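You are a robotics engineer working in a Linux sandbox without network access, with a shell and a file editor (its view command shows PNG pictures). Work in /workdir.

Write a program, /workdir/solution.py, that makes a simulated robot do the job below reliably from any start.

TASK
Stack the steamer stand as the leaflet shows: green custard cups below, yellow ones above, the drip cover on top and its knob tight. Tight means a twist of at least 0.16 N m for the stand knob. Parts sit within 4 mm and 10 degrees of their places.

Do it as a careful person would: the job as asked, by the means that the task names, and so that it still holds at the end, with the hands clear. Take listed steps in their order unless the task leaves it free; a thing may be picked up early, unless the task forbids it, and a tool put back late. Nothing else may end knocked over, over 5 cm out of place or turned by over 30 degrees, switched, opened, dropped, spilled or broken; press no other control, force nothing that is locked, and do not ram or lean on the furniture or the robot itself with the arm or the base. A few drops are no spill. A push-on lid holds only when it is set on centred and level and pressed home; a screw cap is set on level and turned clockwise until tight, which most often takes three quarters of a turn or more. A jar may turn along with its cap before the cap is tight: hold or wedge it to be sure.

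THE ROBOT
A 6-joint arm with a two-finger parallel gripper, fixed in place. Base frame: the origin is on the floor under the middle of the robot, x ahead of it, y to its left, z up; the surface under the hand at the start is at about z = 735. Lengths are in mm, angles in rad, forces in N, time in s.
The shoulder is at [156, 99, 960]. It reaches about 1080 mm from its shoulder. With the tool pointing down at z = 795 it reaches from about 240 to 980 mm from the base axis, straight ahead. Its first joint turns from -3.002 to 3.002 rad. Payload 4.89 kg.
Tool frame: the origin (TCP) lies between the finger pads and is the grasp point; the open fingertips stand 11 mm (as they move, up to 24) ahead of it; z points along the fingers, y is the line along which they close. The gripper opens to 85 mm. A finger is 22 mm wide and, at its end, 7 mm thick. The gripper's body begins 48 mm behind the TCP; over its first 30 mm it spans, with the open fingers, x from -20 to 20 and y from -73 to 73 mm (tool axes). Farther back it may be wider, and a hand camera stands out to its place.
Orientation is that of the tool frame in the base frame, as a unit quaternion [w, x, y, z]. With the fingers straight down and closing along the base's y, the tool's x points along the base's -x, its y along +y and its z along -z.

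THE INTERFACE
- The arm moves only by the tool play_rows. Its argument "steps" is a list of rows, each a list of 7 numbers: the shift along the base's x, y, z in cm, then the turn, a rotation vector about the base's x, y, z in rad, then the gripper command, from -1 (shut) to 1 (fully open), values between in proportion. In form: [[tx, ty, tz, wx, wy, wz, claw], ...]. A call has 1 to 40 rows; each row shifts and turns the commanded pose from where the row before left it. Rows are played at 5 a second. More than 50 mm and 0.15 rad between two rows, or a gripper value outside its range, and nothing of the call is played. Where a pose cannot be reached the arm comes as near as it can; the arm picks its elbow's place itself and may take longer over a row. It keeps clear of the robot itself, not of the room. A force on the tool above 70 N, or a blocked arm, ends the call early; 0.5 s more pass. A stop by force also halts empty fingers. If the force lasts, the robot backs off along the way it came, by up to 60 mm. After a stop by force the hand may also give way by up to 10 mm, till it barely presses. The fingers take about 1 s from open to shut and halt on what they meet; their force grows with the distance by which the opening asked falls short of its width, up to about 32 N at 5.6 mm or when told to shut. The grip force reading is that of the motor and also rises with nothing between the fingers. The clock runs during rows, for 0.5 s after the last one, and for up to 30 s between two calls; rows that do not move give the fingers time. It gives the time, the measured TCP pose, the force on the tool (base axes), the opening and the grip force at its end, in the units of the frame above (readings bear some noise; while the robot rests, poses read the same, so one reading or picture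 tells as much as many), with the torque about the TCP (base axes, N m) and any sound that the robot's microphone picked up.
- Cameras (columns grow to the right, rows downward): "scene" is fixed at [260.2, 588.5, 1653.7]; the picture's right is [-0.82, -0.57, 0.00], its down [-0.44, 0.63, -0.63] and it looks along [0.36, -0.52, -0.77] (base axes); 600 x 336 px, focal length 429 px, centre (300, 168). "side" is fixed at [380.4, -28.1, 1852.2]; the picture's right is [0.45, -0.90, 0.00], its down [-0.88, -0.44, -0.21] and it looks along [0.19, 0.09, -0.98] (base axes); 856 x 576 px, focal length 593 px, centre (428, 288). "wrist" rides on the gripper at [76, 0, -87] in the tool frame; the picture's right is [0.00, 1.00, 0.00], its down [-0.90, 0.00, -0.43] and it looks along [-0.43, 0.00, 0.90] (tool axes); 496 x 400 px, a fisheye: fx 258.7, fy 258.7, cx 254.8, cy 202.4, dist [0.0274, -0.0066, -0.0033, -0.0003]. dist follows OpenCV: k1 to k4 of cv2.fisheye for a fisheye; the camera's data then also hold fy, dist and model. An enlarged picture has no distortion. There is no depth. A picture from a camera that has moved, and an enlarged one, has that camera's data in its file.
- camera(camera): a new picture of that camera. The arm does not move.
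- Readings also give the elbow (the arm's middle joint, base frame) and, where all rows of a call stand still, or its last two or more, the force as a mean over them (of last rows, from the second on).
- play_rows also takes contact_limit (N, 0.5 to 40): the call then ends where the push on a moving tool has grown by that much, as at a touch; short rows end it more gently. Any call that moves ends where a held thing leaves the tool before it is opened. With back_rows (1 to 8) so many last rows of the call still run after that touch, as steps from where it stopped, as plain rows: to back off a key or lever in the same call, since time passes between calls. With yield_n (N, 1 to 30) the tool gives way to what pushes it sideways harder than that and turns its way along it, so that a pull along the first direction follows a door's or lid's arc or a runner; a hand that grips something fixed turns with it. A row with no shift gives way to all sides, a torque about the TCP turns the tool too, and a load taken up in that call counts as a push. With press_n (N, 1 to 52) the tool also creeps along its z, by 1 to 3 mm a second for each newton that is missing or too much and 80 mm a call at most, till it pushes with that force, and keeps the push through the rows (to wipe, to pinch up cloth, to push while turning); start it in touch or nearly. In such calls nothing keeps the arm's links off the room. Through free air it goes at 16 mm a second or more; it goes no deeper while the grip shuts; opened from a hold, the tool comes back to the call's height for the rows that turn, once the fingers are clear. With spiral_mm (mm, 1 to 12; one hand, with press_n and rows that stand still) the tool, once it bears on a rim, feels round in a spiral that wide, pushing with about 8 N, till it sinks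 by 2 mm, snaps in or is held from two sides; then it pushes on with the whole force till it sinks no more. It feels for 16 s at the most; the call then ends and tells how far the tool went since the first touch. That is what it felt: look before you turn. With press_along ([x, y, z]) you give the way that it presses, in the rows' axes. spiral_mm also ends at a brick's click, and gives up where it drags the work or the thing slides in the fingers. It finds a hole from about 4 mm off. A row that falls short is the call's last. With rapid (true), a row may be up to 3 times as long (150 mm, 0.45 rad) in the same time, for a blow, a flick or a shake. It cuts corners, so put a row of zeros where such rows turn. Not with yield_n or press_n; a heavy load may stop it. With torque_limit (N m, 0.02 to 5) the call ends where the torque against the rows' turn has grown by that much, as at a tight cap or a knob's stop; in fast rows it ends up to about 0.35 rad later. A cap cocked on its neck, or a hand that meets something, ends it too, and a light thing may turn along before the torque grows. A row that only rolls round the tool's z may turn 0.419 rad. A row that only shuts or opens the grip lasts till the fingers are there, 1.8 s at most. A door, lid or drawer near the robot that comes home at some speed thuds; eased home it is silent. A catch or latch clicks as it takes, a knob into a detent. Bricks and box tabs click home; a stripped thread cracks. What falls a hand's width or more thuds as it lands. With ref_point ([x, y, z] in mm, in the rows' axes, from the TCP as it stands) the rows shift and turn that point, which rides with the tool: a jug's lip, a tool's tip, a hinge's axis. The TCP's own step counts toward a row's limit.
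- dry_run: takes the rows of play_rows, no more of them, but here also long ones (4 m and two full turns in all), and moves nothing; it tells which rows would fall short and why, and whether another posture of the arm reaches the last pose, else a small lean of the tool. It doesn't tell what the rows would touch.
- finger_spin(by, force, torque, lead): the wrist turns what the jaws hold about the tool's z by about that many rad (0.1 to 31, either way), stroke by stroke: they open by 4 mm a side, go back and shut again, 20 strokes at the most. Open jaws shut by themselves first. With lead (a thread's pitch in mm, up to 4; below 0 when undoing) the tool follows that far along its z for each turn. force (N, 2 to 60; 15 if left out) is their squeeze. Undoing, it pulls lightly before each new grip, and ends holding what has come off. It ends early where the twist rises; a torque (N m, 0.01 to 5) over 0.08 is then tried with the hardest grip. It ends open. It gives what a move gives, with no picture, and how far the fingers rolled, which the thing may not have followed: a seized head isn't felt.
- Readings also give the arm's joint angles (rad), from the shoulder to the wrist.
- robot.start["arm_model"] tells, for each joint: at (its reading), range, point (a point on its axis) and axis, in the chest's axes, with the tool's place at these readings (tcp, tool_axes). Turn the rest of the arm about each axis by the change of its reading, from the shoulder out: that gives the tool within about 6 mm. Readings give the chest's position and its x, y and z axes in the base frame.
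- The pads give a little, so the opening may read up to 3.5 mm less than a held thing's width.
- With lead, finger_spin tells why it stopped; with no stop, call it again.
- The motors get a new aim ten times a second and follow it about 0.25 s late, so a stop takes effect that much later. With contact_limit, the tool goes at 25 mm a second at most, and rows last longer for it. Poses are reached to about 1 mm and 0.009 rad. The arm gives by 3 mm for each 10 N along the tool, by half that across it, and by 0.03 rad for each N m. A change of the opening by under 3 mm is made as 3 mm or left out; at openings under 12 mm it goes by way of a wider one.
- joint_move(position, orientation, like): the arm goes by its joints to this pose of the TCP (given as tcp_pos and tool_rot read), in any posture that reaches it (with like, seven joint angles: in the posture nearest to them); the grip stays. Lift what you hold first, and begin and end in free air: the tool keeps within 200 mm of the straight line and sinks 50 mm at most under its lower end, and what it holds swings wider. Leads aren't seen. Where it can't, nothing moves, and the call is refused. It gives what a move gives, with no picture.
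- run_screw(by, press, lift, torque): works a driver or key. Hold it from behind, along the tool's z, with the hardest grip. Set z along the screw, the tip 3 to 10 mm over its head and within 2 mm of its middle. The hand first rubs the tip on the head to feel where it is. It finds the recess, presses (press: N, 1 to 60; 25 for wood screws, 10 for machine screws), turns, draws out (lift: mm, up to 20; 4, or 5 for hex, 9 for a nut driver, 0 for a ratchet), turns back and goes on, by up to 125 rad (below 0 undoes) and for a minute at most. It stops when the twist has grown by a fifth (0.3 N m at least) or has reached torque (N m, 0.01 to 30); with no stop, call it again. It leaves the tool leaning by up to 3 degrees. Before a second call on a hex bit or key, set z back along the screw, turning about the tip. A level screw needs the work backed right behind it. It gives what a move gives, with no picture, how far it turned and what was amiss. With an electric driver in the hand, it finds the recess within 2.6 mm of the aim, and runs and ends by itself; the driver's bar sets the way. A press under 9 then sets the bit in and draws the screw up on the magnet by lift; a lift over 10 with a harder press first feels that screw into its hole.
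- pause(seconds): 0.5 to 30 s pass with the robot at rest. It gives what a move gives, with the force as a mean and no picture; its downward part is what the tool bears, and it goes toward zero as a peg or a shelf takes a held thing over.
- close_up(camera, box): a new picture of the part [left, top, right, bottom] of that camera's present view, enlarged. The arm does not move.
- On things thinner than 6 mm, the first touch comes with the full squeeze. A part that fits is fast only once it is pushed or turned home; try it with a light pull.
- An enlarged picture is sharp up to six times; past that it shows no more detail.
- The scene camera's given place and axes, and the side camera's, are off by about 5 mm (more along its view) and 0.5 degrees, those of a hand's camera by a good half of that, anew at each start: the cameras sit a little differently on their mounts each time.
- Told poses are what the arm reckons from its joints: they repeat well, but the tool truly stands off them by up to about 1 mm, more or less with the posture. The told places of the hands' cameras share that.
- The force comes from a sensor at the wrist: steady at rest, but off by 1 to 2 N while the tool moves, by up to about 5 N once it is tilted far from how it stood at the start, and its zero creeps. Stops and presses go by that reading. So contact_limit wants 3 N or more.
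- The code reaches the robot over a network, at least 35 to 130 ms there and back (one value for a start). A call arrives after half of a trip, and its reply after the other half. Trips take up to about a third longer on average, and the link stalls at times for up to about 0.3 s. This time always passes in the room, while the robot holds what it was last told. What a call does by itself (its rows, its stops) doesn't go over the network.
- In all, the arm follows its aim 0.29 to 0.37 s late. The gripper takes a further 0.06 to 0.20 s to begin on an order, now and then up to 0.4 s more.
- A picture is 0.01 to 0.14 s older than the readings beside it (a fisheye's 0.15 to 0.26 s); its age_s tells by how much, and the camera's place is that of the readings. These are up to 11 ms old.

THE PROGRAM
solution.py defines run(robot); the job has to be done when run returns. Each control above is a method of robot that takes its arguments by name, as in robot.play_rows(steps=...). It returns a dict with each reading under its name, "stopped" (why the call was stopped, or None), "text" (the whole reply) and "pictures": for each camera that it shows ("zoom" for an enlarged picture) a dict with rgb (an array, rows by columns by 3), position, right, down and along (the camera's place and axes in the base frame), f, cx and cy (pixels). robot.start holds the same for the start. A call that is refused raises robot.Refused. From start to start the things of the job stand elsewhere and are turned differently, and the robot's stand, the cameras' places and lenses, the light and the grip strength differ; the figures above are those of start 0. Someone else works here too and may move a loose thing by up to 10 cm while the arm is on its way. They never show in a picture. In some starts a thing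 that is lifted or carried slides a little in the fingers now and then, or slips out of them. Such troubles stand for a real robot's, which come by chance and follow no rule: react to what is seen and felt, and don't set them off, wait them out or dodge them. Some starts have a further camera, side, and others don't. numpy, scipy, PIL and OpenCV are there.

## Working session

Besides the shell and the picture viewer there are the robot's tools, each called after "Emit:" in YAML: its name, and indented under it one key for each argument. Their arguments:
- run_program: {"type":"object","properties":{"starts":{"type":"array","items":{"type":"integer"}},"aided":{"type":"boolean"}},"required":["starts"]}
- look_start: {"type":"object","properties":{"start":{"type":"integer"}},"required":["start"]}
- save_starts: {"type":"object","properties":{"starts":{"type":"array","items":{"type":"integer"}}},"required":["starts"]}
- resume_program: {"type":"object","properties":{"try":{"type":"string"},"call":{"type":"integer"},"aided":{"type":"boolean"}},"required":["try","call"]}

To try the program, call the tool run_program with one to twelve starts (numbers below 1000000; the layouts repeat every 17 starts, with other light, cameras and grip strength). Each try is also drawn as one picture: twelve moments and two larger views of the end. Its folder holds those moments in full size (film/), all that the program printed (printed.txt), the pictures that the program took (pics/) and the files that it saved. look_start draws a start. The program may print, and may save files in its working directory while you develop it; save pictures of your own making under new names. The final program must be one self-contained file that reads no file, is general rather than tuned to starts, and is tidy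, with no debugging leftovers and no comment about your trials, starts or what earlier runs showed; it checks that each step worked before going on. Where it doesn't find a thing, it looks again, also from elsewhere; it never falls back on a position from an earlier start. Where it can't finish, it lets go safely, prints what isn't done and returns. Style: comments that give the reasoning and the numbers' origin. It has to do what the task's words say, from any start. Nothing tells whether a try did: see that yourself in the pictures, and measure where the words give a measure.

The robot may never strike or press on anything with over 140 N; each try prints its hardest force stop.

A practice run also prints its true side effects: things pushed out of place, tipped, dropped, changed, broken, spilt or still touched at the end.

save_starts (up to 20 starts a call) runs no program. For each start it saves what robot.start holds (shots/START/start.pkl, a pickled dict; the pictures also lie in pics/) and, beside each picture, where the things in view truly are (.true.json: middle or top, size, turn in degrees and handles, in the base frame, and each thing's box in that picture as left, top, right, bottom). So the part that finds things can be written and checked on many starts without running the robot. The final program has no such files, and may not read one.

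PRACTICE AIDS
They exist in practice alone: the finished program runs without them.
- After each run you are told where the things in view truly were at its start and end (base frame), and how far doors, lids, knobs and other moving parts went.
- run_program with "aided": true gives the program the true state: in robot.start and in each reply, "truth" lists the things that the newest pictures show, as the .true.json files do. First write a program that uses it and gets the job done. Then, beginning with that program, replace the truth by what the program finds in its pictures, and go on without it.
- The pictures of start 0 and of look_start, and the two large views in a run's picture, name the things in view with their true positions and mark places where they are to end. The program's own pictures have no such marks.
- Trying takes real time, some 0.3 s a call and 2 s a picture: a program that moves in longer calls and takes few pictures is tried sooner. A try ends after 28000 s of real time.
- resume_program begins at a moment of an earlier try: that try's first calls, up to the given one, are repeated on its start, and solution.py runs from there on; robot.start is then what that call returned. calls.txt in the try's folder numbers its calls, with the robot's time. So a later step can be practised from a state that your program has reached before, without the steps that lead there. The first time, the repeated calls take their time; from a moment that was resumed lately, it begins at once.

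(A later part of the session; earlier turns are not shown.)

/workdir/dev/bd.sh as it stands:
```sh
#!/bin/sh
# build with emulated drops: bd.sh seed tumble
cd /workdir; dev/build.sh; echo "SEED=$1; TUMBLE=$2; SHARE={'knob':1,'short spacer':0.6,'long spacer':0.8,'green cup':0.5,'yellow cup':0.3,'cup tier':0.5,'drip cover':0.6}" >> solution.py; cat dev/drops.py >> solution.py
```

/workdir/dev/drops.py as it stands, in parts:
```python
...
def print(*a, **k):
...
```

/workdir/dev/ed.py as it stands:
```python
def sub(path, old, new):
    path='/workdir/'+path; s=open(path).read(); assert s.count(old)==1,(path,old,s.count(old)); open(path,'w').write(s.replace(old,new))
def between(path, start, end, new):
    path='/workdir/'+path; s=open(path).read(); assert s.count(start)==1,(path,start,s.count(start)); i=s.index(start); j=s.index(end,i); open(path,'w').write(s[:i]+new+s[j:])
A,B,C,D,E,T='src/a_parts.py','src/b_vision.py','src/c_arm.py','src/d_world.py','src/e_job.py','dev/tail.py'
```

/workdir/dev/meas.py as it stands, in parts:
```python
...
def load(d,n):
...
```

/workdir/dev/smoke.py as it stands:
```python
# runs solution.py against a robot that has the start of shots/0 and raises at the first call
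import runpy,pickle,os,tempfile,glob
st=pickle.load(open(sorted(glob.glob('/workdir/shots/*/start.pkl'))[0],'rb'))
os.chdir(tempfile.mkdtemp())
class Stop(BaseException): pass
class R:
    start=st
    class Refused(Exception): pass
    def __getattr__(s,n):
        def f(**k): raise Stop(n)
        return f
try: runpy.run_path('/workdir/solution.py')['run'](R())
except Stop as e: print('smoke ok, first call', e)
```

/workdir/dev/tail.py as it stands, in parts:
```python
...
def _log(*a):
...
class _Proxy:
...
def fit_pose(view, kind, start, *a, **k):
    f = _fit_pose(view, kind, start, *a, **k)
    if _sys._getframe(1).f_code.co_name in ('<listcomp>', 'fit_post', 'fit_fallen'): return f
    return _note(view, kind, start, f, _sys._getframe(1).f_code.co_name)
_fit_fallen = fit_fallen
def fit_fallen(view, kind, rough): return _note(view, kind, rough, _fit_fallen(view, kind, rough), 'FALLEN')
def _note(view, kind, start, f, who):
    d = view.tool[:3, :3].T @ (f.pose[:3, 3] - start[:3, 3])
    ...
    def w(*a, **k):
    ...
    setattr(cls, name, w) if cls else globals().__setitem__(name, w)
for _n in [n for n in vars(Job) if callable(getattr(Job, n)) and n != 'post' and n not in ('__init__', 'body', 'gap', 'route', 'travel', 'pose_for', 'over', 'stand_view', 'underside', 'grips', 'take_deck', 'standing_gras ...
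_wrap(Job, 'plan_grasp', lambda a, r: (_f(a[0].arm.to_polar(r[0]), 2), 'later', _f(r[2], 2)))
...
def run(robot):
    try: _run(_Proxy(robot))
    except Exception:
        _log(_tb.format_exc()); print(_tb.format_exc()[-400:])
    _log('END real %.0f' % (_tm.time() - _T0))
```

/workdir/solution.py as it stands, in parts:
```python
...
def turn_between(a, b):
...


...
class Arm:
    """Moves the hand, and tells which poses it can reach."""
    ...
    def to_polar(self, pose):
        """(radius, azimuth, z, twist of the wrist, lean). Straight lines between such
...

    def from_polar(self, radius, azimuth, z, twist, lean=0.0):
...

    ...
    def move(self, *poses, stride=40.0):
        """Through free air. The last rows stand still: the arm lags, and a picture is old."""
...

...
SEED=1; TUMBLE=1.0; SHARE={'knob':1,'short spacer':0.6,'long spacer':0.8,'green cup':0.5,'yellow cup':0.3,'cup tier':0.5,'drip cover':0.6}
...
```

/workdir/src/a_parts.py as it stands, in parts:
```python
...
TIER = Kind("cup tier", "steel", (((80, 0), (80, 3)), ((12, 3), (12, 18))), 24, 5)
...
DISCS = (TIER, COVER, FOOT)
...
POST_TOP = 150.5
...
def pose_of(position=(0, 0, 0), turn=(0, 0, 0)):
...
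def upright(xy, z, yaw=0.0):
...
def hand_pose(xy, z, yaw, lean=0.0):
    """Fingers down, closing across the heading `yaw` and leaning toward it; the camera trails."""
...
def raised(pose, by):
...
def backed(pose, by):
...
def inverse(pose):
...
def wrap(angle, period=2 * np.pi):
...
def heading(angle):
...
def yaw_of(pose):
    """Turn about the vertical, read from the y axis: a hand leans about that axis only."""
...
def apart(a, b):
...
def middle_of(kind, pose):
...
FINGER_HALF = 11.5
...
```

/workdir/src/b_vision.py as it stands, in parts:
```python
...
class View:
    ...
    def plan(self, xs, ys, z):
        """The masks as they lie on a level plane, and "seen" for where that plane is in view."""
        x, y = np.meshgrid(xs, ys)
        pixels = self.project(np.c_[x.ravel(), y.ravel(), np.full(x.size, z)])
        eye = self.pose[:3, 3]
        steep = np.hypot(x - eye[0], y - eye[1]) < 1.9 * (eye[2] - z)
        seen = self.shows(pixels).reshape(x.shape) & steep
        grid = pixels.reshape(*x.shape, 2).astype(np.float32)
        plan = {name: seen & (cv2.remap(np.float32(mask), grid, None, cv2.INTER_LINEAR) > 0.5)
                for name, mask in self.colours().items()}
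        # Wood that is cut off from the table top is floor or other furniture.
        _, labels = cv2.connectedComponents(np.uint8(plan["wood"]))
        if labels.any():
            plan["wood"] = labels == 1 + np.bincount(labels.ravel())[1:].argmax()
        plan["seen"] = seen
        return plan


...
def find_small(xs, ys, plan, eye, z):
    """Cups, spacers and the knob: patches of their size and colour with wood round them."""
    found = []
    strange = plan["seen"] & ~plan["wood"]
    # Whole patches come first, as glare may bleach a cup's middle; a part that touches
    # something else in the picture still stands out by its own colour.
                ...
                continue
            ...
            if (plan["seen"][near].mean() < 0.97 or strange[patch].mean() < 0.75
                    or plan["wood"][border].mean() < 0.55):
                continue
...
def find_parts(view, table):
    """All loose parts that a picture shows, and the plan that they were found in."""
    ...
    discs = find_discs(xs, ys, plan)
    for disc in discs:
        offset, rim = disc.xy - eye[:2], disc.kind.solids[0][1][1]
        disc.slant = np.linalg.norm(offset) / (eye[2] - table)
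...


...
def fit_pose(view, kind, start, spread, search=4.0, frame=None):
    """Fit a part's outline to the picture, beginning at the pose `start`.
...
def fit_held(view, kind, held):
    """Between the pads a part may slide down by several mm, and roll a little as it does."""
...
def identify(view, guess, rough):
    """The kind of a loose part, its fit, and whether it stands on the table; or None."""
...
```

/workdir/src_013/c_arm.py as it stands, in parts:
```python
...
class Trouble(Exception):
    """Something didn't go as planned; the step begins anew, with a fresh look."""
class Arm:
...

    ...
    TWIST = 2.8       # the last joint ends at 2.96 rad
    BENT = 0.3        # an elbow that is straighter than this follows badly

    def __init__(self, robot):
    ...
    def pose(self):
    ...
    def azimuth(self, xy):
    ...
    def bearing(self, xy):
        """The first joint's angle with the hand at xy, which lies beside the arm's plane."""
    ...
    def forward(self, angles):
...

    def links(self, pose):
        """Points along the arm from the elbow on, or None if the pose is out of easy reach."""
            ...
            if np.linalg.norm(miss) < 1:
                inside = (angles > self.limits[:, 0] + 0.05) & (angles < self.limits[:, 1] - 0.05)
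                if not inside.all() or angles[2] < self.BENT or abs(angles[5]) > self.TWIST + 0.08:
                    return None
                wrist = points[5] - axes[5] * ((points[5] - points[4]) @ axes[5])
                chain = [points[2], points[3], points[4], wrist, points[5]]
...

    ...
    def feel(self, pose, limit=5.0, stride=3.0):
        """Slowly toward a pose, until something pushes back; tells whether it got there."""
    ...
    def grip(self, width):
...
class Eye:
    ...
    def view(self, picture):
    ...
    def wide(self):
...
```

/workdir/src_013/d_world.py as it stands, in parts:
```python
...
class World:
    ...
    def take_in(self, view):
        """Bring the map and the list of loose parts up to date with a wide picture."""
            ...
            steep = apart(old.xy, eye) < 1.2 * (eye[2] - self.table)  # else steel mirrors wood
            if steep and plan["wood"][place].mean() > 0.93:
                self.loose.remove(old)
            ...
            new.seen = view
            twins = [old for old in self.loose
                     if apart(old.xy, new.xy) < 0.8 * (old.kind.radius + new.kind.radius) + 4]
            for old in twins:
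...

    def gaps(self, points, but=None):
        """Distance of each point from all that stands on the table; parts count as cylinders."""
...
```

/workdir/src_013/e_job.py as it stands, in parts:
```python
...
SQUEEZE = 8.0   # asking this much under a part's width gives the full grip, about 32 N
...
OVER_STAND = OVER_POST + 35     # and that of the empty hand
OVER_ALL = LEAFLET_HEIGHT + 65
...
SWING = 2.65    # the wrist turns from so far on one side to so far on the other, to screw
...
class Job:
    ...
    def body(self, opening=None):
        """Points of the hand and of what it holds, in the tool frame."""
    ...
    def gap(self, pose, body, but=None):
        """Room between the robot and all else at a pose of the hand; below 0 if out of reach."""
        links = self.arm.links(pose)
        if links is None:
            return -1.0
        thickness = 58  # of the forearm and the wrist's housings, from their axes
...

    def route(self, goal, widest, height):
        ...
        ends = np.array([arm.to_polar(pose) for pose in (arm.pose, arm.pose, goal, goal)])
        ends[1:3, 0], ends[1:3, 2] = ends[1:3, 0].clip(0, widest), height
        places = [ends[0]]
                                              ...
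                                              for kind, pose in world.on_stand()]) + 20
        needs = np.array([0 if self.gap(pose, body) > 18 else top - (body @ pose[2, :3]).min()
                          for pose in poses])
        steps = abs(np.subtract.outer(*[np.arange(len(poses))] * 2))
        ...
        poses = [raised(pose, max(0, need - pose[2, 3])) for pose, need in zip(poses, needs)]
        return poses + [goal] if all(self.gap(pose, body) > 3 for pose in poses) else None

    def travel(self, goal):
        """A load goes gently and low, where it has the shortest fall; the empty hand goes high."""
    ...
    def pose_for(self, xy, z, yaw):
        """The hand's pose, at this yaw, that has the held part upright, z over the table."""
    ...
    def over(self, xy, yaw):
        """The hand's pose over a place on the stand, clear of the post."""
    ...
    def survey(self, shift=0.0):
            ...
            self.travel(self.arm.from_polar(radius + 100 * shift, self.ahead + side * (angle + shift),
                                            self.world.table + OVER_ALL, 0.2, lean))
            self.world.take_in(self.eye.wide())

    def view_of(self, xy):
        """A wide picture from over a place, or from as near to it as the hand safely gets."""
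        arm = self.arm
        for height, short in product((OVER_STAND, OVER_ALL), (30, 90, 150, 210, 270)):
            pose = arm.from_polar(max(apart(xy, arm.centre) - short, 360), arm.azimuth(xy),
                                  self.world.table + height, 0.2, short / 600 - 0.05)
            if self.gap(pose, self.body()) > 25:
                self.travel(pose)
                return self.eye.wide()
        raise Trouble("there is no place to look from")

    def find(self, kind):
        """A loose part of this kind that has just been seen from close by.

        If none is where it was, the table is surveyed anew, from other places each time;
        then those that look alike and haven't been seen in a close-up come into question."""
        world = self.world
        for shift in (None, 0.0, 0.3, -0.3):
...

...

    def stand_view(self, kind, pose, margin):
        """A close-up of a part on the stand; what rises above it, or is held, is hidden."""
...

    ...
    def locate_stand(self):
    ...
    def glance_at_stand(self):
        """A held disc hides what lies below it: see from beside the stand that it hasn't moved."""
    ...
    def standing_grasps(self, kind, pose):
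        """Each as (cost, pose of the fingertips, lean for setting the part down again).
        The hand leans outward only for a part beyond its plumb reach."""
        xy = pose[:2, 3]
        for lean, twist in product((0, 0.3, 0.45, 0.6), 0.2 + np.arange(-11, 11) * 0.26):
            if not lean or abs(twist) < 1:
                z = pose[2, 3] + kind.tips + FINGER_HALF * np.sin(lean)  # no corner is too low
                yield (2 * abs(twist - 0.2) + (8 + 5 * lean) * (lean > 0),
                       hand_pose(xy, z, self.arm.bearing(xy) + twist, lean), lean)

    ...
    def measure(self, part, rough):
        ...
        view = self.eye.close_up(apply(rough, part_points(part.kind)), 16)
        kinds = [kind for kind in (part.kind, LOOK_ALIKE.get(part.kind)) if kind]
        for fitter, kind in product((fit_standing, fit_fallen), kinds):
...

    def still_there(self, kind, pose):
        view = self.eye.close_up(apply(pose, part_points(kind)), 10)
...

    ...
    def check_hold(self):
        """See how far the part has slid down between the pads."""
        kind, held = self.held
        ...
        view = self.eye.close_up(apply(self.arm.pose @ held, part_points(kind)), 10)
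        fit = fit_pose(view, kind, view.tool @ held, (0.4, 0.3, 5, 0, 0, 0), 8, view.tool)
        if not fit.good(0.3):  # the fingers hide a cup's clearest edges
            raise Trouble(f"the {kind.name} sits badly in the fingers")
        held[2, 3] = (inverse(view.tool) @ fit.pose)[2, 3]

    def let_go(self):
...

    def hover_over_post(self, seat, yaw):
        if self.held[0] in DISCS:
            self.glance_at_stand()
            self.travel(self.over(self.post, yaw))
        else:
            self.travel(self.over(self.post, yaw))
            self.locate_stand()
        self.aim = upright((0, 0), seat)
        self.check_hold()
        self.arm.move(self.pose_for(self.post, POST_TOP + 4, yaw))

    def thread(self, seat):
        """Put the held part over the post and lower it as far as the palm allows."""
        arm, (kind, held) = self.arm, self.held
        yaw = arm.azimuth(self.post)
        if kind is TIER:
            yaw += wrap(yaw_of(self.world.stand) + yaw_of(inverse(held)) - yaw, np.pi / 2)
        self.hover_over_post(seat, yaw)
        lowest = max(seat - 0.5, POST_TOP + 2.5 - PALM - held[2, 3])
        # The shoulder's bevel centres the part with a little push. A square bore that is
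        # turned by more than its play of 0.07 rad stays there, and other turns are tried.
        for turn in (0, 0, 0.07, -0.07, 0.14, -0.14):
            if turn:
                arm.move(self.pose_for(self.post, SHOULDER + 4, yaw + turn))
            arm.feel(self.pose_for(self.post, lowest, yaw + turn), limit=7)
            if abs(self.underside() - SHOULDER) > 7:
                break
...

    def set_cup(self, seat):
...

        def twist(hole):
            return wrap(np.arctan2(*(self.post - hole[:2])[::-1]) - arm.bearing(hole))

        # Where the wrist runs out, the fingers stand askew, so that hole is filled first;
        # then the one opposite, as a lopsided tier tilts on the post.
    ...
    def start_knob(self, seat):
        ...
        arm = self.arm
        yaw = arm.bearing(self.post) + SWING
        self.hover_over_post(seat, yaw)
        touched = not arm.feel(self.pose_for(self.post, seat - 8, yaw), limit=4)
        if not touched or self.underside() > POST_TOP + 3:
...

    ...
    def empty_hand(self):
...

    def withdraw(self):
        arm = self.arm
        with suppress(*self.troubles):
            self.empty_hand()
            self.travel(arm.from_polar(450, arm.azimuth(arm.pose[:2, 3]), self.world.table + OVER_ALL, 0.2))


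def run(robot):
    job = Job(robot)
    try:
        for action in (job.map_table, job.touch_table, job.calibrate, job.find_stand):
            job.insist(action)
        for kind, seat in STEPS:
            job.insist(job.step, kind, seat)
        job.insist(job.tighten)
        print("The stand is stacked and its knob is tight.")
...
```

```bash
cd /workdir && cat src/[a-c]_*.py > solution.py && cat >> solution.py <<'E'

import re, pickle
def run(robot):
    arm = Arm(robot); out = []; rng = np.random.default_rng(0)
    for az in (-0.9, 0.1, 1.1):
        arm.move(*[arm.from_polar(*p) for p in np.linspace(arm.to_polar(arm.pose), (560, az, 1075, 0.2, 0), 12)])
        for i in range(70):
            z, tw, lean = rng.choice([765, 820, 940, 1075]), rng.uniform(-2.7, 2.7), rng.choice([0, 0.3, 0.6, -0.45, -0.9])
            a = az + rng.uniform(-0.5, 0.5)
            rs = np.arange(560, 200, -12.)
            poses = [arm.from_polar(560, a, z, tw / 2, lean / 2)] + [arm.from_polar(r, a, z, tw, lean) for r in rs]
            last, rows = arm.pose, []
            for p in poses:
                rows.append([*map(float, (p[:3, 3] - last[:3, 3]) / 10), *map(float, turn_between(last, p)), 1.0]); last = p
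            r = robot.dry_run(steps=rows)
            out.append((a, z, tw, lean, rs, r['text']))
    pickle.dump(out, open('dry.pkl', 'wb'))
E
```

```text
(no output)
```

Emit:
run_program:
  starts: [0]
  aided: true

```text
start 0: the program ran to its end; ended at 38 s after 213 calls; force stops 0; side effects: none; picture: runs/014_start0/film.png
truly, at the start (base frame, mm): steamer stand foot middle [419.0, 6.0, 810.0], turned 3.0 degrees; short spacer middle [574.0, 12.0, 745.0], turned 64.0 degrees; cup tier middle [550.0, 185.0, 744.0], turned -90.0 degrees; green custard cup middle [751.0, 429.0, 750.0], turned 85.0 degrees; green custard cup middle [374.0, 128.0, 750.0], turned 171.0 degrees; green custard cup middle [322.0, -200.0, 750.0], turned 66.0 degrees; green custard cup middle [414.0, -261.0, 750.0], turned 9.0 degrees; long spacer middle [656.0, -46.0, 750.0], turned -2.0 degrees; cup tier middle [752.0, 164.0, 744.0], turned -19.0 degrees; yellow custard cup middle [681.0, 326.0, 750.0], turned -10.0 degrees; yellow custard cup middle [574.0, 328.0, 750.0], turned -179.0 degrees; yellow custard cup middle [668.0, -217.0, 750.0], turned -106.0 degrees; yellow custard cup middle [615.0, -317.0, 750.0], turned 46.0 degrees; short spacer middle [650.0, -145.0, 745.0], turned -53.0 degrees; drip cover middle [771.0, -50.0, 750.0], turned -173.0 degrees; stand knob middle [770.0, -302.0, 749.0], turned 90.0 degrees
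truly, at the end (base frame, mm): steamer stand foot middle [419.0, 6.0, 810.0], turned 3.0 degrees; short spacer middle [574.0, 12.0, 745.0], turned 64.0 degrees; cup tier middle [550.0, 185.0, 744.0], turned -90.0 degrees; green custard cup middle [751.0, 429.0, 750.0], turned 85.0 degrees; green custard cup middle [374.0, 128.0, 750.0], turned 171.0 degrees; green custard cup middle [322.0, -200.0, 750.0], turned 66.0 degrees; green custard cup middle [414.0, -261.0, 750.0], turned 9.0 degrees; long spacer middle [656.0, -46.0, 750.0], turned -2.0 degrees; cup tier middle [752.0, 164.0, 744.0], turned -19.0 degrees; yellow custard cup middle [681.0, 326.0, 750.0], turned -10.0 degrees; yellow custard cup middle [574.0, 328.0, 750.0], turned -179.0 degrees; yellow custard cup middle [668.0, -217.0, 750.0], turned -106.0 degrees; yellow custard cup middle [615.0, -317.0, 750.0], turned 46.0 degrees; short spacer middle [650.0, -145.0, 745.0], turned -53.0 degrees; drip cover middle [771.0, -50.0, 750.0], turned -173.0 degrees; stand knob middle [770.0, -302.0, 749.0], turned 90.0 degrees
```

```bash
cd /workdir && python3 - <<'E'
import pickle,re,glob
exec(''.join(open(f).read() for f in sorted(glob.glob('src/[a-c]_*.py'))))
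D=pickle.load(open('runs/014_start0/dry.pkl','rb'))
print(D[3][5][:700]); print('----'); print(D[8][5][:500])
E
```

```text
every row is in reach
----
every row is in reach
```

```bash
cd /workdir && python3 - <<'E'
import pickle,re,glob
exec(''.join(open(f).read() for f in sorted(glob.glob('src/[a-c]_*.py'))))
D=pickle.load(open('runs/014_start0/dry.pkl','rb'))
bad=[d for d in D if 'every row' not in d[5]]
print(len(bad)); print(bad[0][5][:600]); print(bad[5][5][:600])
class R: start=pickle.load(open('shots/0/start.pkl','rb'))
arm=Arm(R); print(arm.centre, arm.points.round(), arm.home[:3,3])
E
```

```text
109
would fall short: row 14, 15, 16, 17, 18, 19, 20, 21, 22, 23, 24, 25, 26, 27, 28, 29, 30, 31 (row 14: the arm would meet the robot's body; short by 7.0 mm and 0.0 rad; another posture of the arm reaches the last pose)
would fall short: row 22, 23, 24, 25, 26, 27, 28, 29, 30, 31 (row 22: the arm would meet the robot's body; short by 3.0 mm and 0.0 rad; no clear posture reaches the last pose from here; it does with the tool turned by [-0.192, -0.14, -0.122] rad about the base axes)
[60.1 -0.1] [[  60.   -0.  960.]
 [ 156.   99.  960.]
 [ 136.  -64. 1373.]
 [ 407. -327. 1268.]
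 [ 496. -235. 1268.]
 [ 567. -305. 1168.]] [ 567.1 -304.8 1025.8]
```

```bash
cd /workdir && cat > /tmp/dry.py <<'E'
import pickle,re,glob
exec(''.join(open(f).read() for f in sorted(glob.glob('src/[a-c]_*.py'))))
D=pickle.load(open('runs/014_start0/dry.pkl','rb'))
class R: start=pickle.load(open('shots/0/start.pkl','rb'))
arm=Arm(R); rows=[]
for a,z,tw,lean,rs,t in D:
    m=re.search(r'\(row (\d+): ([^;]*)',t); k=int(m.group(1)) if m else None
    first=next((r for r in rs if arm.links(arm.from_polar(r,a,z,tw,lean)) is None),0)
    if k:
        r=rs[max(k-2,0)]; p=arm.from_polar(r,a,z,tw,lean); w=backed(p,242)[:3,3]
        rows.append((round(apart(w,arm.centre)),round(w[2]),r,first,round(a,1),z,round(tw,1),lean,m.group(2)[:32]))
for r in sorted(rows,reverse=True):
    if r[2]>r[3] and r[2]>290: print(*r)
E
python3 /tmp/dry.py | head -50
```

```text
477 915 476.0 260.0 -1.3 765 -1.5 -0.9 the arm would meet the robot's b
438 1275 380.0 0 -1.4 1075 2.2 0.6 the arm would meet the robot's b
436 1090 416.0 0 -1.3 940 -1.4 -0.9 the arm would meet the robot's b
429 1293 416.0 0 -1.4 1075 -1.2 -0.45 the arm would meet the robot's b
421 1090 344.0 0 -1.2 940 -1.0 -0.9 the arm would meet the robot's b
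420 1293 428.0 0 -1.3 1075 -1.5 -0.45 the arm would meet the robot's b
412 1225 416.0 0 1.6 1075 2.1 -0.9 the arm would meet the robot's b
397 965 380.0 248.0 -1.3 765 1.9 0.6 the arm would meet the robot's b
385 1293 320.0 0 -1.3 1075 -0.6 -0.45 the arm would meet the robot's b
381 1306 452.0 0 1.6 1075 0.4 0.3 the arm would meet the robot's b
381 1051 368.0 212.0 -1.3 820 2.0 0.3 the arm would meet the robot's b
380 1317 380.0 0 1.2 1075 -0.4 0.0 the arm would meet the robot's b
380 1317 380.0 0 1.1 1075 -2.3 0.0 the arm would meet the robot's b
378 1293 344.0 0 0.9 1075 1.8 -0.45 the arm would meet the robot's b
376 1306 440.0 0 1.3 1075 0.7 0.3 the arm would meet the robot's b
369 1306 368.0 0 0.9 1075 -1.1 0.3 the arm would meet the robot's b
368 1317 368.0 0 1.0 1075 -1.6 0.0 the arm would meet the robot's b
368 1275 320.0 0 0.8 1075 -1.3 0.6 the arm would meet the robot's b
344 1182 344.0 0 1.4 940 0.7 0.0 the arm would meet the robot's b
344 1182 344.0 0 1.3 940 1.3 0.0 the arm would meet the robot's b
344 1182 344.0 0 1.3 940 1.2 0.0 the arm would meet the robot's b
332 1182 332.0 0 1.2 940 -1.1 0.0 the arm would meet the robot's b
328 1275 440.0 0 0.9 1075 -0.2 0.6 the arm would meet the robot's b
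297 1171 368.0 0 1.1 940 0.4 0.3 the arm would meet the robot's b
286 1140 332.0 0 1.2 940 -0.6 0.6 the arm would meet the robot's b
281 983 368.0 356.0 -0.0 765 -2.3 -0.45 the arm would meet the robot's b
279 915 344.0 260.0 -0.4 765 2.6 -0.9 the arm would meet the robot's b
278 996 320.0 308.0 -1.4 765 -0.4 0.3 the arm would meet the robot's b
276 965 344.0 332.0 -0.7 765 1.3 0.6 the arm would meet the robot's b
269 983 308.0 296.0 0.7 765 -1.7 -0.45 the arm would meet the robot's b
268 1020 344.0 332.0 0.7 820 1.2 0.6 the arm would meet the robot's b
266 1020 356.0 344.0 -0.5 820 -0.3 0.6 the arm would meet the robot's b
265 965 392.0 380.0 -0.4 765 0.6 0.6 the arm would meet the robot's b
263 1051 320.0 308.0 0.8 820 -0.1 0.3 the arm would meet the robot's b
260 1051 332.0 320.0 1.2 820 0.4 0.3 the arm would meet the robot's b
259 1051 296.0 284.0 0.1 820 -0.4 0.3 the arm would meet the robot's b
259 1020 392.0 380.0 -0.6 820 0.2 0.6 the arm would meet the robot's b
254 1038 308.0 296.0 1.3 820 -1.8 -0.45 the arm would meet the robot's b
254 965 380.0 368.0 0.4 765 0.0 0.6 the arm would meet the robot's b
252 1051 308.0 296.0 1.3 820 1.1 0.3 the arm would meet the robot's b
230 1090 296.0 0 0.7 940 -1.8 -0.9 the arm would meet the robot's b
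198 1140 332.0 260.0 -0.4 940 0.6 0.6 the arm would meet the robot's b
196 1140 332.0 272.0 -0.3 940 0.5 0.6 the arm would meet the robot's b
186 1090 296.0 248.0 -0.5 940 -2.0 -0.9 the arm would meet the robot's b
```

```bash
cd /workdir && cat >> /tmp/dry.py <<'E'
print('=====')
def ang(pose):
    s=arm; angles=s.at.copy(); angles[0],angles[5]=s.bearing(pose[:2,3]),-s.to_polar(pose)[3]
    for _ in range(30):
        reached,points,axes=s.forward(angles); miss=np.r_[pose[:3,3]-reached[:3,3],300*turn_between(reached,pose)]
        if np.linalg.norm(miss)<1: return angles,points
        sl=np.c_[np.cross(axes,reached[:3,3]-points),300*axes].T; st=np.linalg.solve(sl.T@sl+10*np.eye(6),sl.T@miss); angles+=st/max(1,abs(st).max()/.5)
    return None,None
B=[];G=[]
for a,z,tw,lean,rs,t in D:
    m=re.search(r'\(row (\d+): ([^;]*)',t); k=int(m.group(1)) if m else 99
    for i,r in enumerate(rs):
        if i+2>k or r<280: break
        p=arm.from_polar(r,a,z,tw,lean)
        if arm.links(p) is None: continue
        q,P=ang(p); (B if i+2==k else G).append((q,P))
for q,P in sorted(B,key=lambda b:b[0][0]): print(q[:5].round(2),P[2].round(),P[3].round())
print(arm.limits.round(2))
G=np.array([g[0] for g in G]); 
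for lo in np.arange(-1.9,1.5,0.3):
    g=G[(G[:,0]>lo)&(G[:,0]<lo+.3)]
    if len(g): print('ok j1 %.1f'%lo,len(g),'j2 min %.2f'%g[:,1].min(),'j3 max %.2f'%g[:,2].max())
E
python3 /tmp/dry.py | sed -n '/=====/,$p'
```

```text
=====
[-2.02  0.05  2.16  1.57  0.89] [  58.  -21. 1384.] [ -78. -304. 1150.]
[-2.01 -0.93  2.67  1.16  0.85] [ 212.  305. 1214.] [  47.  -44. 1146.]
[-2.    0.02  2.16  1.37  1.11] [  64.   -9. 1385.] [ -71. -302. 1163.]
[-1.98 -0.04  2.7   1.92  1.  ] [  73.   13. 1385.] [ 1.000e+00 -1.550e+02  1.038e+03]
[-1.97 -0.14  1.86  1.23  1.21] [  89.   51. 1381.] [ -62. -306. 1322.]
[-1.96  0.53  2.2   2.2   0.81] [ -16. -202. 1326.] [ -75. -346.  966.]
[-1.95  0.31  2.43  2.36  1.1 ] [  19. -124. 1364.] [ -37. -264. 1003.]
[-1.93 -0.18  1.91  1.47  1.19] [  93.   69. 1378.] [ -41. -294. 1318.]
[-1.92 -0.21  1.95  1.57  1.15] [  97.   80. 1376.] [ -36. -283. 1310.]
[-1.89  0.06  2.45  2.32  1.33] [  59.  -26. 1384.] [ -14. -247. 1069.]
[-1.86 -0.29  1.95  1.25  1.39] [ 101.  114. 1367.] [  -9. -260. 1333.]
[-1.81  0.1   2.76  2.86  1.57] [  57.  -41. 1383.] [  31. -147. 1007.]
[-1.68  0.33  2.79  3.37  1.72] [  52. -136. 1362.] [  51. -147.  971.]
[-1.58  0.28  2.8   2.95  0.98] [  66. -116. 1369.] [  65. -142.  978.]
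[-1.28 -0.83  2.77  2.31  1.08] [ -24.  301. 1248.] [  82.  -48. 1104.]
[-1.18 -0.56  2.56  1.3   0.96] [ -19.  210. 1321.] [ 116. -118. 1156.]
[-1.16  0.32  2.61  2.79  2.15] [ 120. -120. 1363.] [ 152. -194.  980.]
[-1.09  0.63  2.81  3.8   1.08] [ 182. -218. 1304.] [ 129. -116.  929.]
[-1.07 -0.81  2.79  2.4   1.14] [ -83.  274. 1252.] [  91.  -42. 1098.]
[-1.06  0.37  2.81  3.77  1.43] [ 142. -131. 1356.] [ 134. -117.  964.]
[-0.73  0.36  2.78  3.32  1.15] [ 177.  -95. 1357.] [175. -94. 966.]
[-0.66  0.34  2.8   3.68  1.85] [ 177.  -82. 1360.] [178. -83. 968.]
[-0.57 -0.65  2.61  1.32  0.89] [-152.  144. 1298.] [ 153.  -51. 1150.]
[-0.36  0.95  2.68  4.21  2.3 ] [ 387. -116. 1206.] [213. -50. 861.]
[-0.18 -0.09  2.81  2.97  1.74] [  25.   13. 1383.] [ 183.  -16. 1026.]
[-0.15 -0.08  2.78  2.61  0.98] [  27.   12. 1383.] [ 191.  -13. 1029.]
[-0.15  0.13  2.81  2.79  1.15] [ 1.140e+02 -1.000e+00  1.381e+03] [194. -13. 998.]
[0.   0.77 2.8  4.17 1.53] [ 355.    8. 1266.] [193.   7. 909.]
[ 0.41 -0.25  2.8   2.46  1.13] [ -38.  -35. 1372.] [ 163.   52. 1047.]
[ 0.43 -0.04  2.8   3.05  1.63] [ 4.000e+01 -1.000e+00  1.384e+03] [ 176.   61. 1022.]
[ 0.57 -0.23  2.8   2.65  1.28] [ -25.  -47. 1374.] [ 152.   68. 1044.]
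[ 0.62 -0.08  2.8   2.98  1.42] [  30.  -13. 1384.] [ 159.   80. 1025.]
[ 0.65 -0.4   2.52  2.39  1.42] [ -77.  -95. 1351.] [ 189.  107. 1145.]
[ 0.66 -0.35  2.03  1.68  1.57] [ -61.  -85. 1359.] [ 247.  154. 1317.]
[ 0.67 -0.37  2.29  2.51  1.73] [ -63.  -89. 1357.] [ 225.  139. 1220.]
[ 0.7  -0.34  2.07  1.81  1.86] [ -54.  -87. 1360.] [ 242.  162. 1298.]
[ 0.76 -0.34  2.1   1.65  2.16] [ -47.  -92. 1361.] [ 232.  172. 1286.]
[ 0.76 -0.35  2.39  2.04  1.57] [ -51.  -96. 1359.] [ 203.  145. 1182.]
[ 0.77 -0.32  2.01  1.69  1.57] [ -41.  -89. 1363.] [ 238.  183. 1317.]
[ 0.78 -0.32  2.06  1.69  2.02] [ -40.  -88. 1364.] [ 236.  182. 1298.]
[ 0.83 -0.31  2.08  1.97  1.34] [ -33.  -92. 1364.] [ 226.  192. 1287.]
[ 0.86 -0.32  2.01  1.69  1.57] [ -32.  -97. 1363.] [ 221.  199. 1317.]
[ 0.87 -0.31  2.37  2.06  1.57] [ -29.  -95. 1365.] [ 195.  170. 1182.]
[ 0.88 -0.31  2.37  2.06  1.57] [ -28.  -96. 1365.] [ 193.  171. 1182.]
[ 0.99 -0.31  2.37  2.05  1.57] [ -17. -105. 1364.] [ 173.  185. 1182.]
[ 1.16 -0.32  2.62  2.67  2.05] [  -0. -120. 1363.] [ 118.  148. 1103.]
[ 1.22 -0.29  2.09  2.07  1.45] [  11. -112. 1367.] [ 144.  246. 1279.]
[ 1.69 -0.15  2.16  2.17  2.46] [  61.  -62. 1380.] [  18.  288. 1211.]
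[[-2.97  2.97]
 [-1.66  1.95]
 [ 0.03  2.86]
 [-1.15  4.76]
 [-2.97  2.97]
 [-3.05  3.05]]
ok j1 -1.9 218 j2 min -0.81 j3 max 2.76
ok j1 -1.6 377 j2 min -0.86 j3 max 2.78
ok j1 -1.3 431 j2 min -0.72 j3 max 2.78
ok j1 -1.0 503 j2 min -0.97 j3 max 2.77
ok j1 -0.7 554 j2 min -0.74 j3 max 2.77
ok j1 -0.4 406 j2 min -0.63 j3 max 2.78
ok j1 -0.1 551 j2 min -0.79 j3 max 2.77
ok j1 0.2 431 j2 min -0.53 j3 max 2.79
ok j1 0.5 501 j2 min -0.36 j3 max 2.78
ok j1 0.8 432 j2 min -0.29 j3 max 2.75
ok j1 1.1 240 j2 min -0.28 j3 max 2.63
ok j1 1.4 12 j2 min -0.12 j3 max 2.15
```

```bash
cd /workdir && grep -n "def find_discs" -A8 src/b_vision.py | head -12; python3 - <<'E'
exec(open('dev/ed.py').read())
# reach
sub(C,'''    BENT = 0.3        # an elbow that is straighter than this follows badly
''','')
sub(C,'''                inside = (angles > self.limits[:, 0] + 0.05) & (angles < self.limits[:, 1] - 0.05)
                if not inside.all() or angles[2] < self.BENT or abs(angles[5]) > self.TWIST + 0.08:
                    return None
''','''                if not self.at_ease(angles):
                    return None
''')
sub(C,'''    def links(self, pose):''','''    def at_ease(self, angles):
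        """An elbow that is nearly straight follows badly. The other bounds are those at which,
        as dry_run tells, the shoulder, the upper arm or the wrist meets the robot's body."""
        back = np.interp(angles[0], (0.2, 0.5, 1.2, 1.7), (-0.55, -0.29, -0.27, -0.1))
        return ((abs(angles - self.limits.mean(1)) < np.ptp(self.limits, axis=1) / 2 - 0.05).all()
                and angles[0] > -1.75 and angles[1] > back and 0.3 < angles[2] < 2.75
                and abs(angles[5]) < self.TWIST + 0.08)

    def links(self, pose):''')
sub(E,'''"""Room between the robot and all else at a pose of the hand; below 0 if out of reach."""
        links = self.arm.links(pose)
        if links is None:
            return -1.0''','''"""Room between the robot and all else at a pose of the hand; -inf if out of reach."""
        links = self.arm.links(pose)
        if links is None:
            return -np.inf''')
sub(E,'''ends[1:3, 0].clip(0, widest), height''','''ends[1:3, 0].clip(400, widest), height''')
sub(E,'''        needs = np.array([0 if self.gap(pose, body) > 18 else top - (body @ pose[2, :3]).min()
                          for pose in poses])''','''        needs = np.array([top - (body @ pose[2, :3]).min() if -np.inf < self.gap(pose, body) < 18
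                          else 0 for pose in poses])''')
sub(E,'''        return poses + [goal] if all(self.gap(pose, body) > 3 for pose in poses) else None''',
'''        gaps = np.array([self.gap(pose, body) for pose in poses])
        leaving = np.logical_and.accumulate(np.isinf(gaps)) & np.isinf(self.gap(arm.pose, body))
        return poses + [goal] if (gaps[~leaving] > 3).all() else None''')
between(E,'''    def view_of(''','''    def find(self''','''    def view_of(self, xy):
        """A wide picture from over a place, or from as near to it as the hand safely gets."""
        arm = self.arm
        choices = [(height, short, 0.2, short / 600 - 0.05)
                   for height, short in product((OVER_STAND, OVER_ALL), (30, 90, 150, 210, 270))]
        if self.world.stand is not None and 60 < apart(xy, self.post) < 150:  # not past the stand
            twist = self.twist_toward_post(xy).clip(-SWING, SWING)
            choices[:0] = [(OVER_STAND, short, twist, 0) for short in (0, 60, 120)]
        for height, short, twist, lean in choices:
            pose = arm.from_polar(max(apart(xy, arm.centre) - short, 390), arm.azimuth(xy),
                                  self.world.table + height, twist, lean)
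            if self.gap(pose, self.body()) > 25:
                self.travel(pose)
                return self.eye.wide()
        raise Trouble("there is no place to look from")

''')
sub(E,'''                                            self.world.table + OVER_ALL, 0.2, lean))
            self.world.take_in(self.eye.wide())
''','''                                            self.world.table + OVER_ALL, 0.2, lean))
            self.world.take_in(self.eye.wide())
        if self.world.stand is not None:  # it hides what has rolled up to it
            for angle in self.arm.azimuth(self.post) + shift + np.array([0.8, 2.4, -2.4, -0.8]):
                self.world.take_in(self.view_of(self.post + 110 * heading(angle)))
''')
sub(E,'''    def stand_view(''','''    def twist_toward_post(self, xy):
        """The wrist's twist that, with the hand at xy, has the camera outside."""
        return wrap(np.arctan2(*(self.post - xy[:2])[::-1]) - self.arm.bearing(xy))

    def stand_view(''')
sub(E,'''        def twist(hole):
            return wrap(np.arctan2(*(self.post - hole[:2])[::-1]) - arm.bearing(hole))

''','''        twist = self.twist_toward_post
''')
# grasps
sub(E,'''        The hand leans outward only for a part beyond its plumb reach."""''','''        The hand leans only for a part beyond its plumb reach, or right beside the stand."""''')
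sub(E,'''        for lean, twist in product((0, 0.3, 0.45, 0.6), 0.2 + np.arange(-11, 11) * 0.26):
            if not lean or abs(twist) < 1:
                z = pose[2, 3] + kind.tips + FINGER_HALF * np.sin(lean)  # no corner is too low
                yield (2 * abs(twist - 0.2) + (8 + 5 * lean) * (lean > 0),
                       hand_pose(xy, z, self.arm.bearing(xy) + twist, lean), lean)''',
'''        for lean, twist in product((0, 0.3, 0.45, 0.6, -0.3, -0.6), 0.2 + np.arange(-11, 11) * 0.26):
            z = pose[2, 3] + kind.tips + FINGER_HALF * abs(np.sin(lean))  # no corner is too low
            yield (2 * abs(twist - 0.2) + (8 + 5 * abs(lean)) * (lean != 0),
                   hand_pose(xy, z, self.arm.bearing(xy) + twist, lean), lean)''')
between(E,'''        kinds = [kind for kind in (part.kind, LOOK''','''    def still_there''','''        found = identify(view, part.kind, rough)
        if found is None:
            raise Trouble(f"the {part.kind.name} isn't as it was seen")
        part.kind, fit, stands = found
        part.xy, part.sure = middle_of(part.kind, fit.pose)[:2], True
        return fit.pose, stands

''')
sub(E,'''        fit = fit_pose(view, kind, view.tool @ held, (0.4, 0.3, 5, 0, 0, 0), 8, view.tool)
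''','''        fit = fit_held(view, kind, held)
''')
sub(E,'''        held[2, 3] = (inverse(view.tool) @ fit.pose)[2, 3]
''','''        seen = inverse(view.tool) @ fit.pose
        held[:3, :3], held[2, 3] = seen[:3, :3], seen[2, 3]
''')
sub(E,'''"""See how far the part has slid down between the pads."""''','''"""See that the part is still held, and how it has slid between the pads."""''')
between(E,'''    def hover_over_post(''','''        lowest = max(seat''','''    def hover_over_post(self, seat, yaw):
        """Measure the stand and the held part, and bring the part over the post's top.
        Tells the hand's yaw there: the one nearest to `yaw` at which the bore fits."""
        kind, held = self.held

        def fitting():
            if kind is not TIER:
                return yaw
            return yaw + wrap(yaw_of(self.world.stand) + yaw_of(inverse(held)) - yaw, np.pi / 2)

        yaw = fitting()
        if kind in DISCS:
            self.glance_at_stand()
        self.travel(self.over(self.post, yaw))
        if kind not in DISCS:
            self.locate_stand()
        self.aim = upright((0, 0), seat)
        self.check_hold()
        self.arm.move(self.pose_for(self.post, POST_TOP + 4, fitting()))
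        return fitting()

    def thread(self, seat):
        """Put the held part over the post and lower it as far as the palm allows."""
        arm, held = self.arm, self.held[1]
        yaw = self.hover_over_post(seat, arm.azimuth(self.post))
''')
sub(E,'''        yaw = arm.bearing(self.post) + SWING
        self.hover_over_post(seat, yaw)
''','''        yaw = self.hover_over_post(seat, arm.bearing(self.post) + SWING)
''')
between(E,'''    def withdraw(''','''def run(''','''    def withdraw(self):
        arm = self.arm
        with suppress(*self.troubles):
            self.empty_hand()
        with suppress(*self.troubles):
            if self.held:  # there is no way to a free place, so it is set down where it is
                start = arm.pose
                arm.feel(raised(start, -OVER_ALL), limit=4)
                self.let_go()
                arm.move(start)
            self.travel(arm.from_polar(500, arm.azimuth(arm.pose[:2, 3]),
                                       self.world.table + OVER_ALL, 0.2))


''')
# parts on discs
sub(B,'''"""Cups, spacers and the knob: patches of their size and colour with wood round them."""''','''"""Cups, spacers and the knob: patches of their size and colour, with ground round them."""''')
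sub(B,'''strange = plan["seen"] & ~plan["wood"]''','''strange = plan["seen"] & ~plan["ground"]''')
sub(B,'''or plan["wood"][border].mean() < 0.55):''','''or plan["ground"][border].mean() < 0.55):''')
sub(B,'''    for disc in discs:
        offset, rim''','''    plan["ground"] = plan["wood"].copy()  # and the discs, as a part may have dropped onto one
    for disc in discs:
        on_disc = np.hypot(*np.meshgrid(xs - disc.xy[0], ys - disc.xy[1])) < disc.kind.radius + 4
        plan["ground"] |= on_disc & (plan["steel"] | plan["hole"])
        offset, rim''')
sub(B,'''        # Wood that is cut off from the table top is floor or other furniture.
        _, labels = cv2.connectedComponents(np.uint8(plan["wood"]))
        if labels.any():
            plan["wood"] = labels == 1 + np.bincount(labels.ravel())[1:].argmax()
        plan["seen"] = seen
''','''        # Wood that is cut off from the table top is floor, other furniture or in a tier's hole.
        _, labels = cv2.connectedComponents(np.uint8(plan["wood"]))
        if labels.any():
            plan["wood"] = labels == 1 + np.bincount(labels.ravel())[1:].argmax()
        plan["hole"], plan["seen"] = (labels > 0) & ~plan["wood"], seen
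''')
sub(D,'''            if steep and plan["wood"][place].mean() > 0.93:''','''            if steep and plan["wood" if old.kind in DISCS else "ground"][place].mean() > 0.93:''')
sub(D,'''            twins = [old for old in self.loose
                     if apart(''','''            twins = [old for old in self.loose if (old.kind in DISCS) == (new.kind in DISCS)
                     and apart(''')
E
cat > dev/widetest.py <<'E'
# all saved wide pictures: finds that match no true part, and true parts that were missed
import sys; exec(open('/workdir/dev/meas.py').read().split('def one(')[0])
def cases(runs):
    for run in runs:
      for d in sorted(glob.glob('/workdir/runs/%s_start*'%run)):
        if not glob.glob(d+'/log.txt'): continue
        for l in open(d+'/log.txt'):
            m=re.match(r'  #(\d+) camera',l)
            if m: yield d,int(m.group(1))
def one(c):
    v,p=load(*c); found,_=find_parts(v,735.); out=[]
    for f in found:
        if f.kind in DISCS: continue
        near=[d for d in found if d.kind in DISCS and apart(d.xy,f.xy)<d.kind.radius+5]
        if near: out.append((c[0][-11:],c[1],f.kind.name,np.round(f.xy).tolist(),round(f.slant,2),near[0].kind.name,round(apart(near[0].xy,f.xy))))
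    return out
if __name__=='__main__':
    C=list(cases(sys.argv[1:])); R=sum(Pool(2).map(one,C,8),[]); print(len(C),'pictures',len(R),'on discs')
    for r in R[:30]: print(*r)
E
time python3 dev/widetest.py 010 013
```

```text
157:def find_discs(xs, ys, plan):
158-    """The foot, the cover and the tiers. The foot is smaller; a tier shows wood in its holes."""
159-    scores = np.array([rim_score(plan, FOOT.radius), rim_score(plan, TIER.radius)])
160-    x, y = np.meshgrid(xs, ys)
161-    found = []
162-    while scores.max() > 0.62:
163-        large, row, column = np.unravel_index(scores.argmax(), scores.shape)
164-        xy = np.array([xs[column], ys[row]])
165-        distance = np.hypot(x - xy[0], y - xy[1])
927 pictures 25 on discs
010_start10 91 short spacer [590.0, 427.0] 0.62 foot 8
010_start11 58 short spacer [457.0, -179.0] 0.92 foot 14
010_start12 74 short spacer [712.0, 454.0] 0.97 foot 14
010_start13 58 short spacer [440.0, -415.0] 0.93 foot 11
010_start14 58 short spacer [495.0, 363.0] 0.69 foot 8
010_start15 58 short spacer [636.0, -9.0] 0.63 foot 7
010_start16 58 short spacer [229.0, 553.0] 0.37 foot 3
/010_start4 58 short spacer [580.0, 656.0] 0.81 foot 9
/010_start6 58 short spacer [639.0, -107.0] 0.97 foot 14
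/010_start7 58 short spacer [414.0, 335.0] 1.01 foot 14
/010_start8 65 short spacer [469.0, 523.0] 0.51 foot 6
/010_start8 97 short spacer [468.0, 529.0] 0.4 foot 7
/010_start8 102 short spacer [468.0, 529.0] 0.4 foot 5
/010_start9 58 short spacer [561.0, 568.0] 0.58 foot 6
/013_start0 92 short spacer [420.0, 1.0] 0.55 foot 6
/013_start1 58 short spacer [682.0, 515.0] 0.93 foot 13
/013_start1 72 short spacer [678.0, 518.0] 0.7 foot 8
/013_start1 74 short spacer [681.0, 516.0] 0.87 foot 11
/013_start2 58 short spacer [486.0, -3.0] 0.74 foot 9
/013_start3 75 short spacer [552.0, 399.0] 0.62 foot 5
/013_start4 58 short spacer [578.0, 656.0] 0.8 foot 8
/013_start4 78 short spacer [572.0, 657.0] 0.38 foot 4
/013_start5 58 short spacer [567.0, 555.0] 0.87 foot 10
/013_start6 75 short spacer [664.0, -51.0] 0.52 foot 6
/013_start7 58 short spacer [413.0, 334.0] 1.01 foot 14
real	1m57.908s
user	3m46.735s
sys	0m6.879s
```

```bash
cd /workdir && cat > dev/drops.py <<'E'

# emulated drops (development only)
_R = [None]; _DROPPED = set(); _check = Job.pick_up
def _pick(s, kind):
    r = _check(s, kind)
    if _R[0] is None: _R[0] = np.random.default_rng(int(abs(s.arm.robot.start['pictures']['scene']['position'][0]) * 10) + SEED)
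    R, n = _R[0], len(s.world.stack)
    if r is None and n not in _DROPPED and R.random() < SHARE.get(kind.name, 0.4):
        _DROPPED.add(n); arm = s.arm; here = arm.pose[:2, 3]
        lean = 0 if kind in DISCS else R.uniform(-0.8, 0.6) * TUMBLE
        way = s.post - here; aim = 'way'
        goal = here + way / np.linalg.norm(way) * max(20, min(R.uniform(20, 160), np.linalg.norm(way) - (190 if kind in DISCS else 125)))
        others = [p for p in s.world.loose if apart(p.xy, here) < 300 and apart(p.xy, s.post) > 200 and 400 < apart(p.xy, arm.centre) < 820 and (p.kind in DISCS) != (kind in DISCS)]
        if others and R.random() < ONTO:
            p = others[R.integers(len(others))]; goal = p.xy + heading(R.uniform(0, 6.3)) * R.uniform(35, 70); aim = 'onto ' + p.kind.name; lean *= 0.5
        way = (goal - here) / apart(goal, here)
        for l in (lean, lean / 2, 0):
            pose = pose_of((*(goal - 20 * way - here), 15 * (l != 0))) @ arm.pose @ pose_of(turn=(0, -l, 0))
            if s.gap(pose, s.body()) > 8 and s.gap(pose_of((*(60 * way), 0)) @ pose, s.body()) > 8: break
        else: return r
        s.travel(pose)
        o = (kind.width + 5) / 42.5 - 1
        rows = [[way[0] * 2, way[1] * 2, 0, 0, 0, 0, o]] * 3 + [[0] * 6 + [o]] * 2
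        arm.reading = arm.robot.play_rows(steps=[[float(x) for x in row] for row in rows]); arm.grip(kind.width - SQUEEZE)
        _log('!! DROPPED', kind.name, 'lean %.1f' % l, aim)
        raise Trouble('drop')
    return r
Job.pick_up = _pick
import builtins as _b
def print(*a, **k):
    if not k and 'anew' in str(a[0]): _log(*a)
    else: _b.print(*a, **k)
E
sed -i 's/SEED=$1; TUMBLE=$2;/SEED=$1; TUMBLE=$2; ONTO=${3:-0};/' dev/bd.sh
python3 - <<'E'
exec(open('dev/ed.py').read())
sub(T,"in ('<listcomp>', 'fit_post', 'fit_fallen'): return f","in ('<listcomp>', 'fit_post', 'fit_fallen', 'fit_held'): return f")
sub(T,'''_fit_fallen = fit_fallen
def fit_fallen(view, kind, rough): return _note(view, kind, rough, _fit_fallen(view, kind, rough), 'FALLEN')
''','''_identify = identify
def identify(view, kind, rough):
    r = _identify(view, kind, rough)
    if r and not r[2]: _note(view, r[0], rough, r[1], 'FALLEN')
    return r
_fit_held = fit_held
def fit_held(view, kind, held): return _note(view, kind, view.tool @ held, _fit_held(view, kind, held), 'check_hold')
''')
sub(T,"'insist', 'fit_deck', 'empty_hand')","'insist', 'fit_deck', 'empty_hand', 'twist_toward_post')")
sub(T,"print(_tb.format_exc()[-400:])","print(_tb.format_exc()[-200:])")
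E
dev/bd.sh 2 1.0 0.3 && python3 dev/smoke.py
```

```text
1658 solution.py
smoke ok, first call play_rows
```

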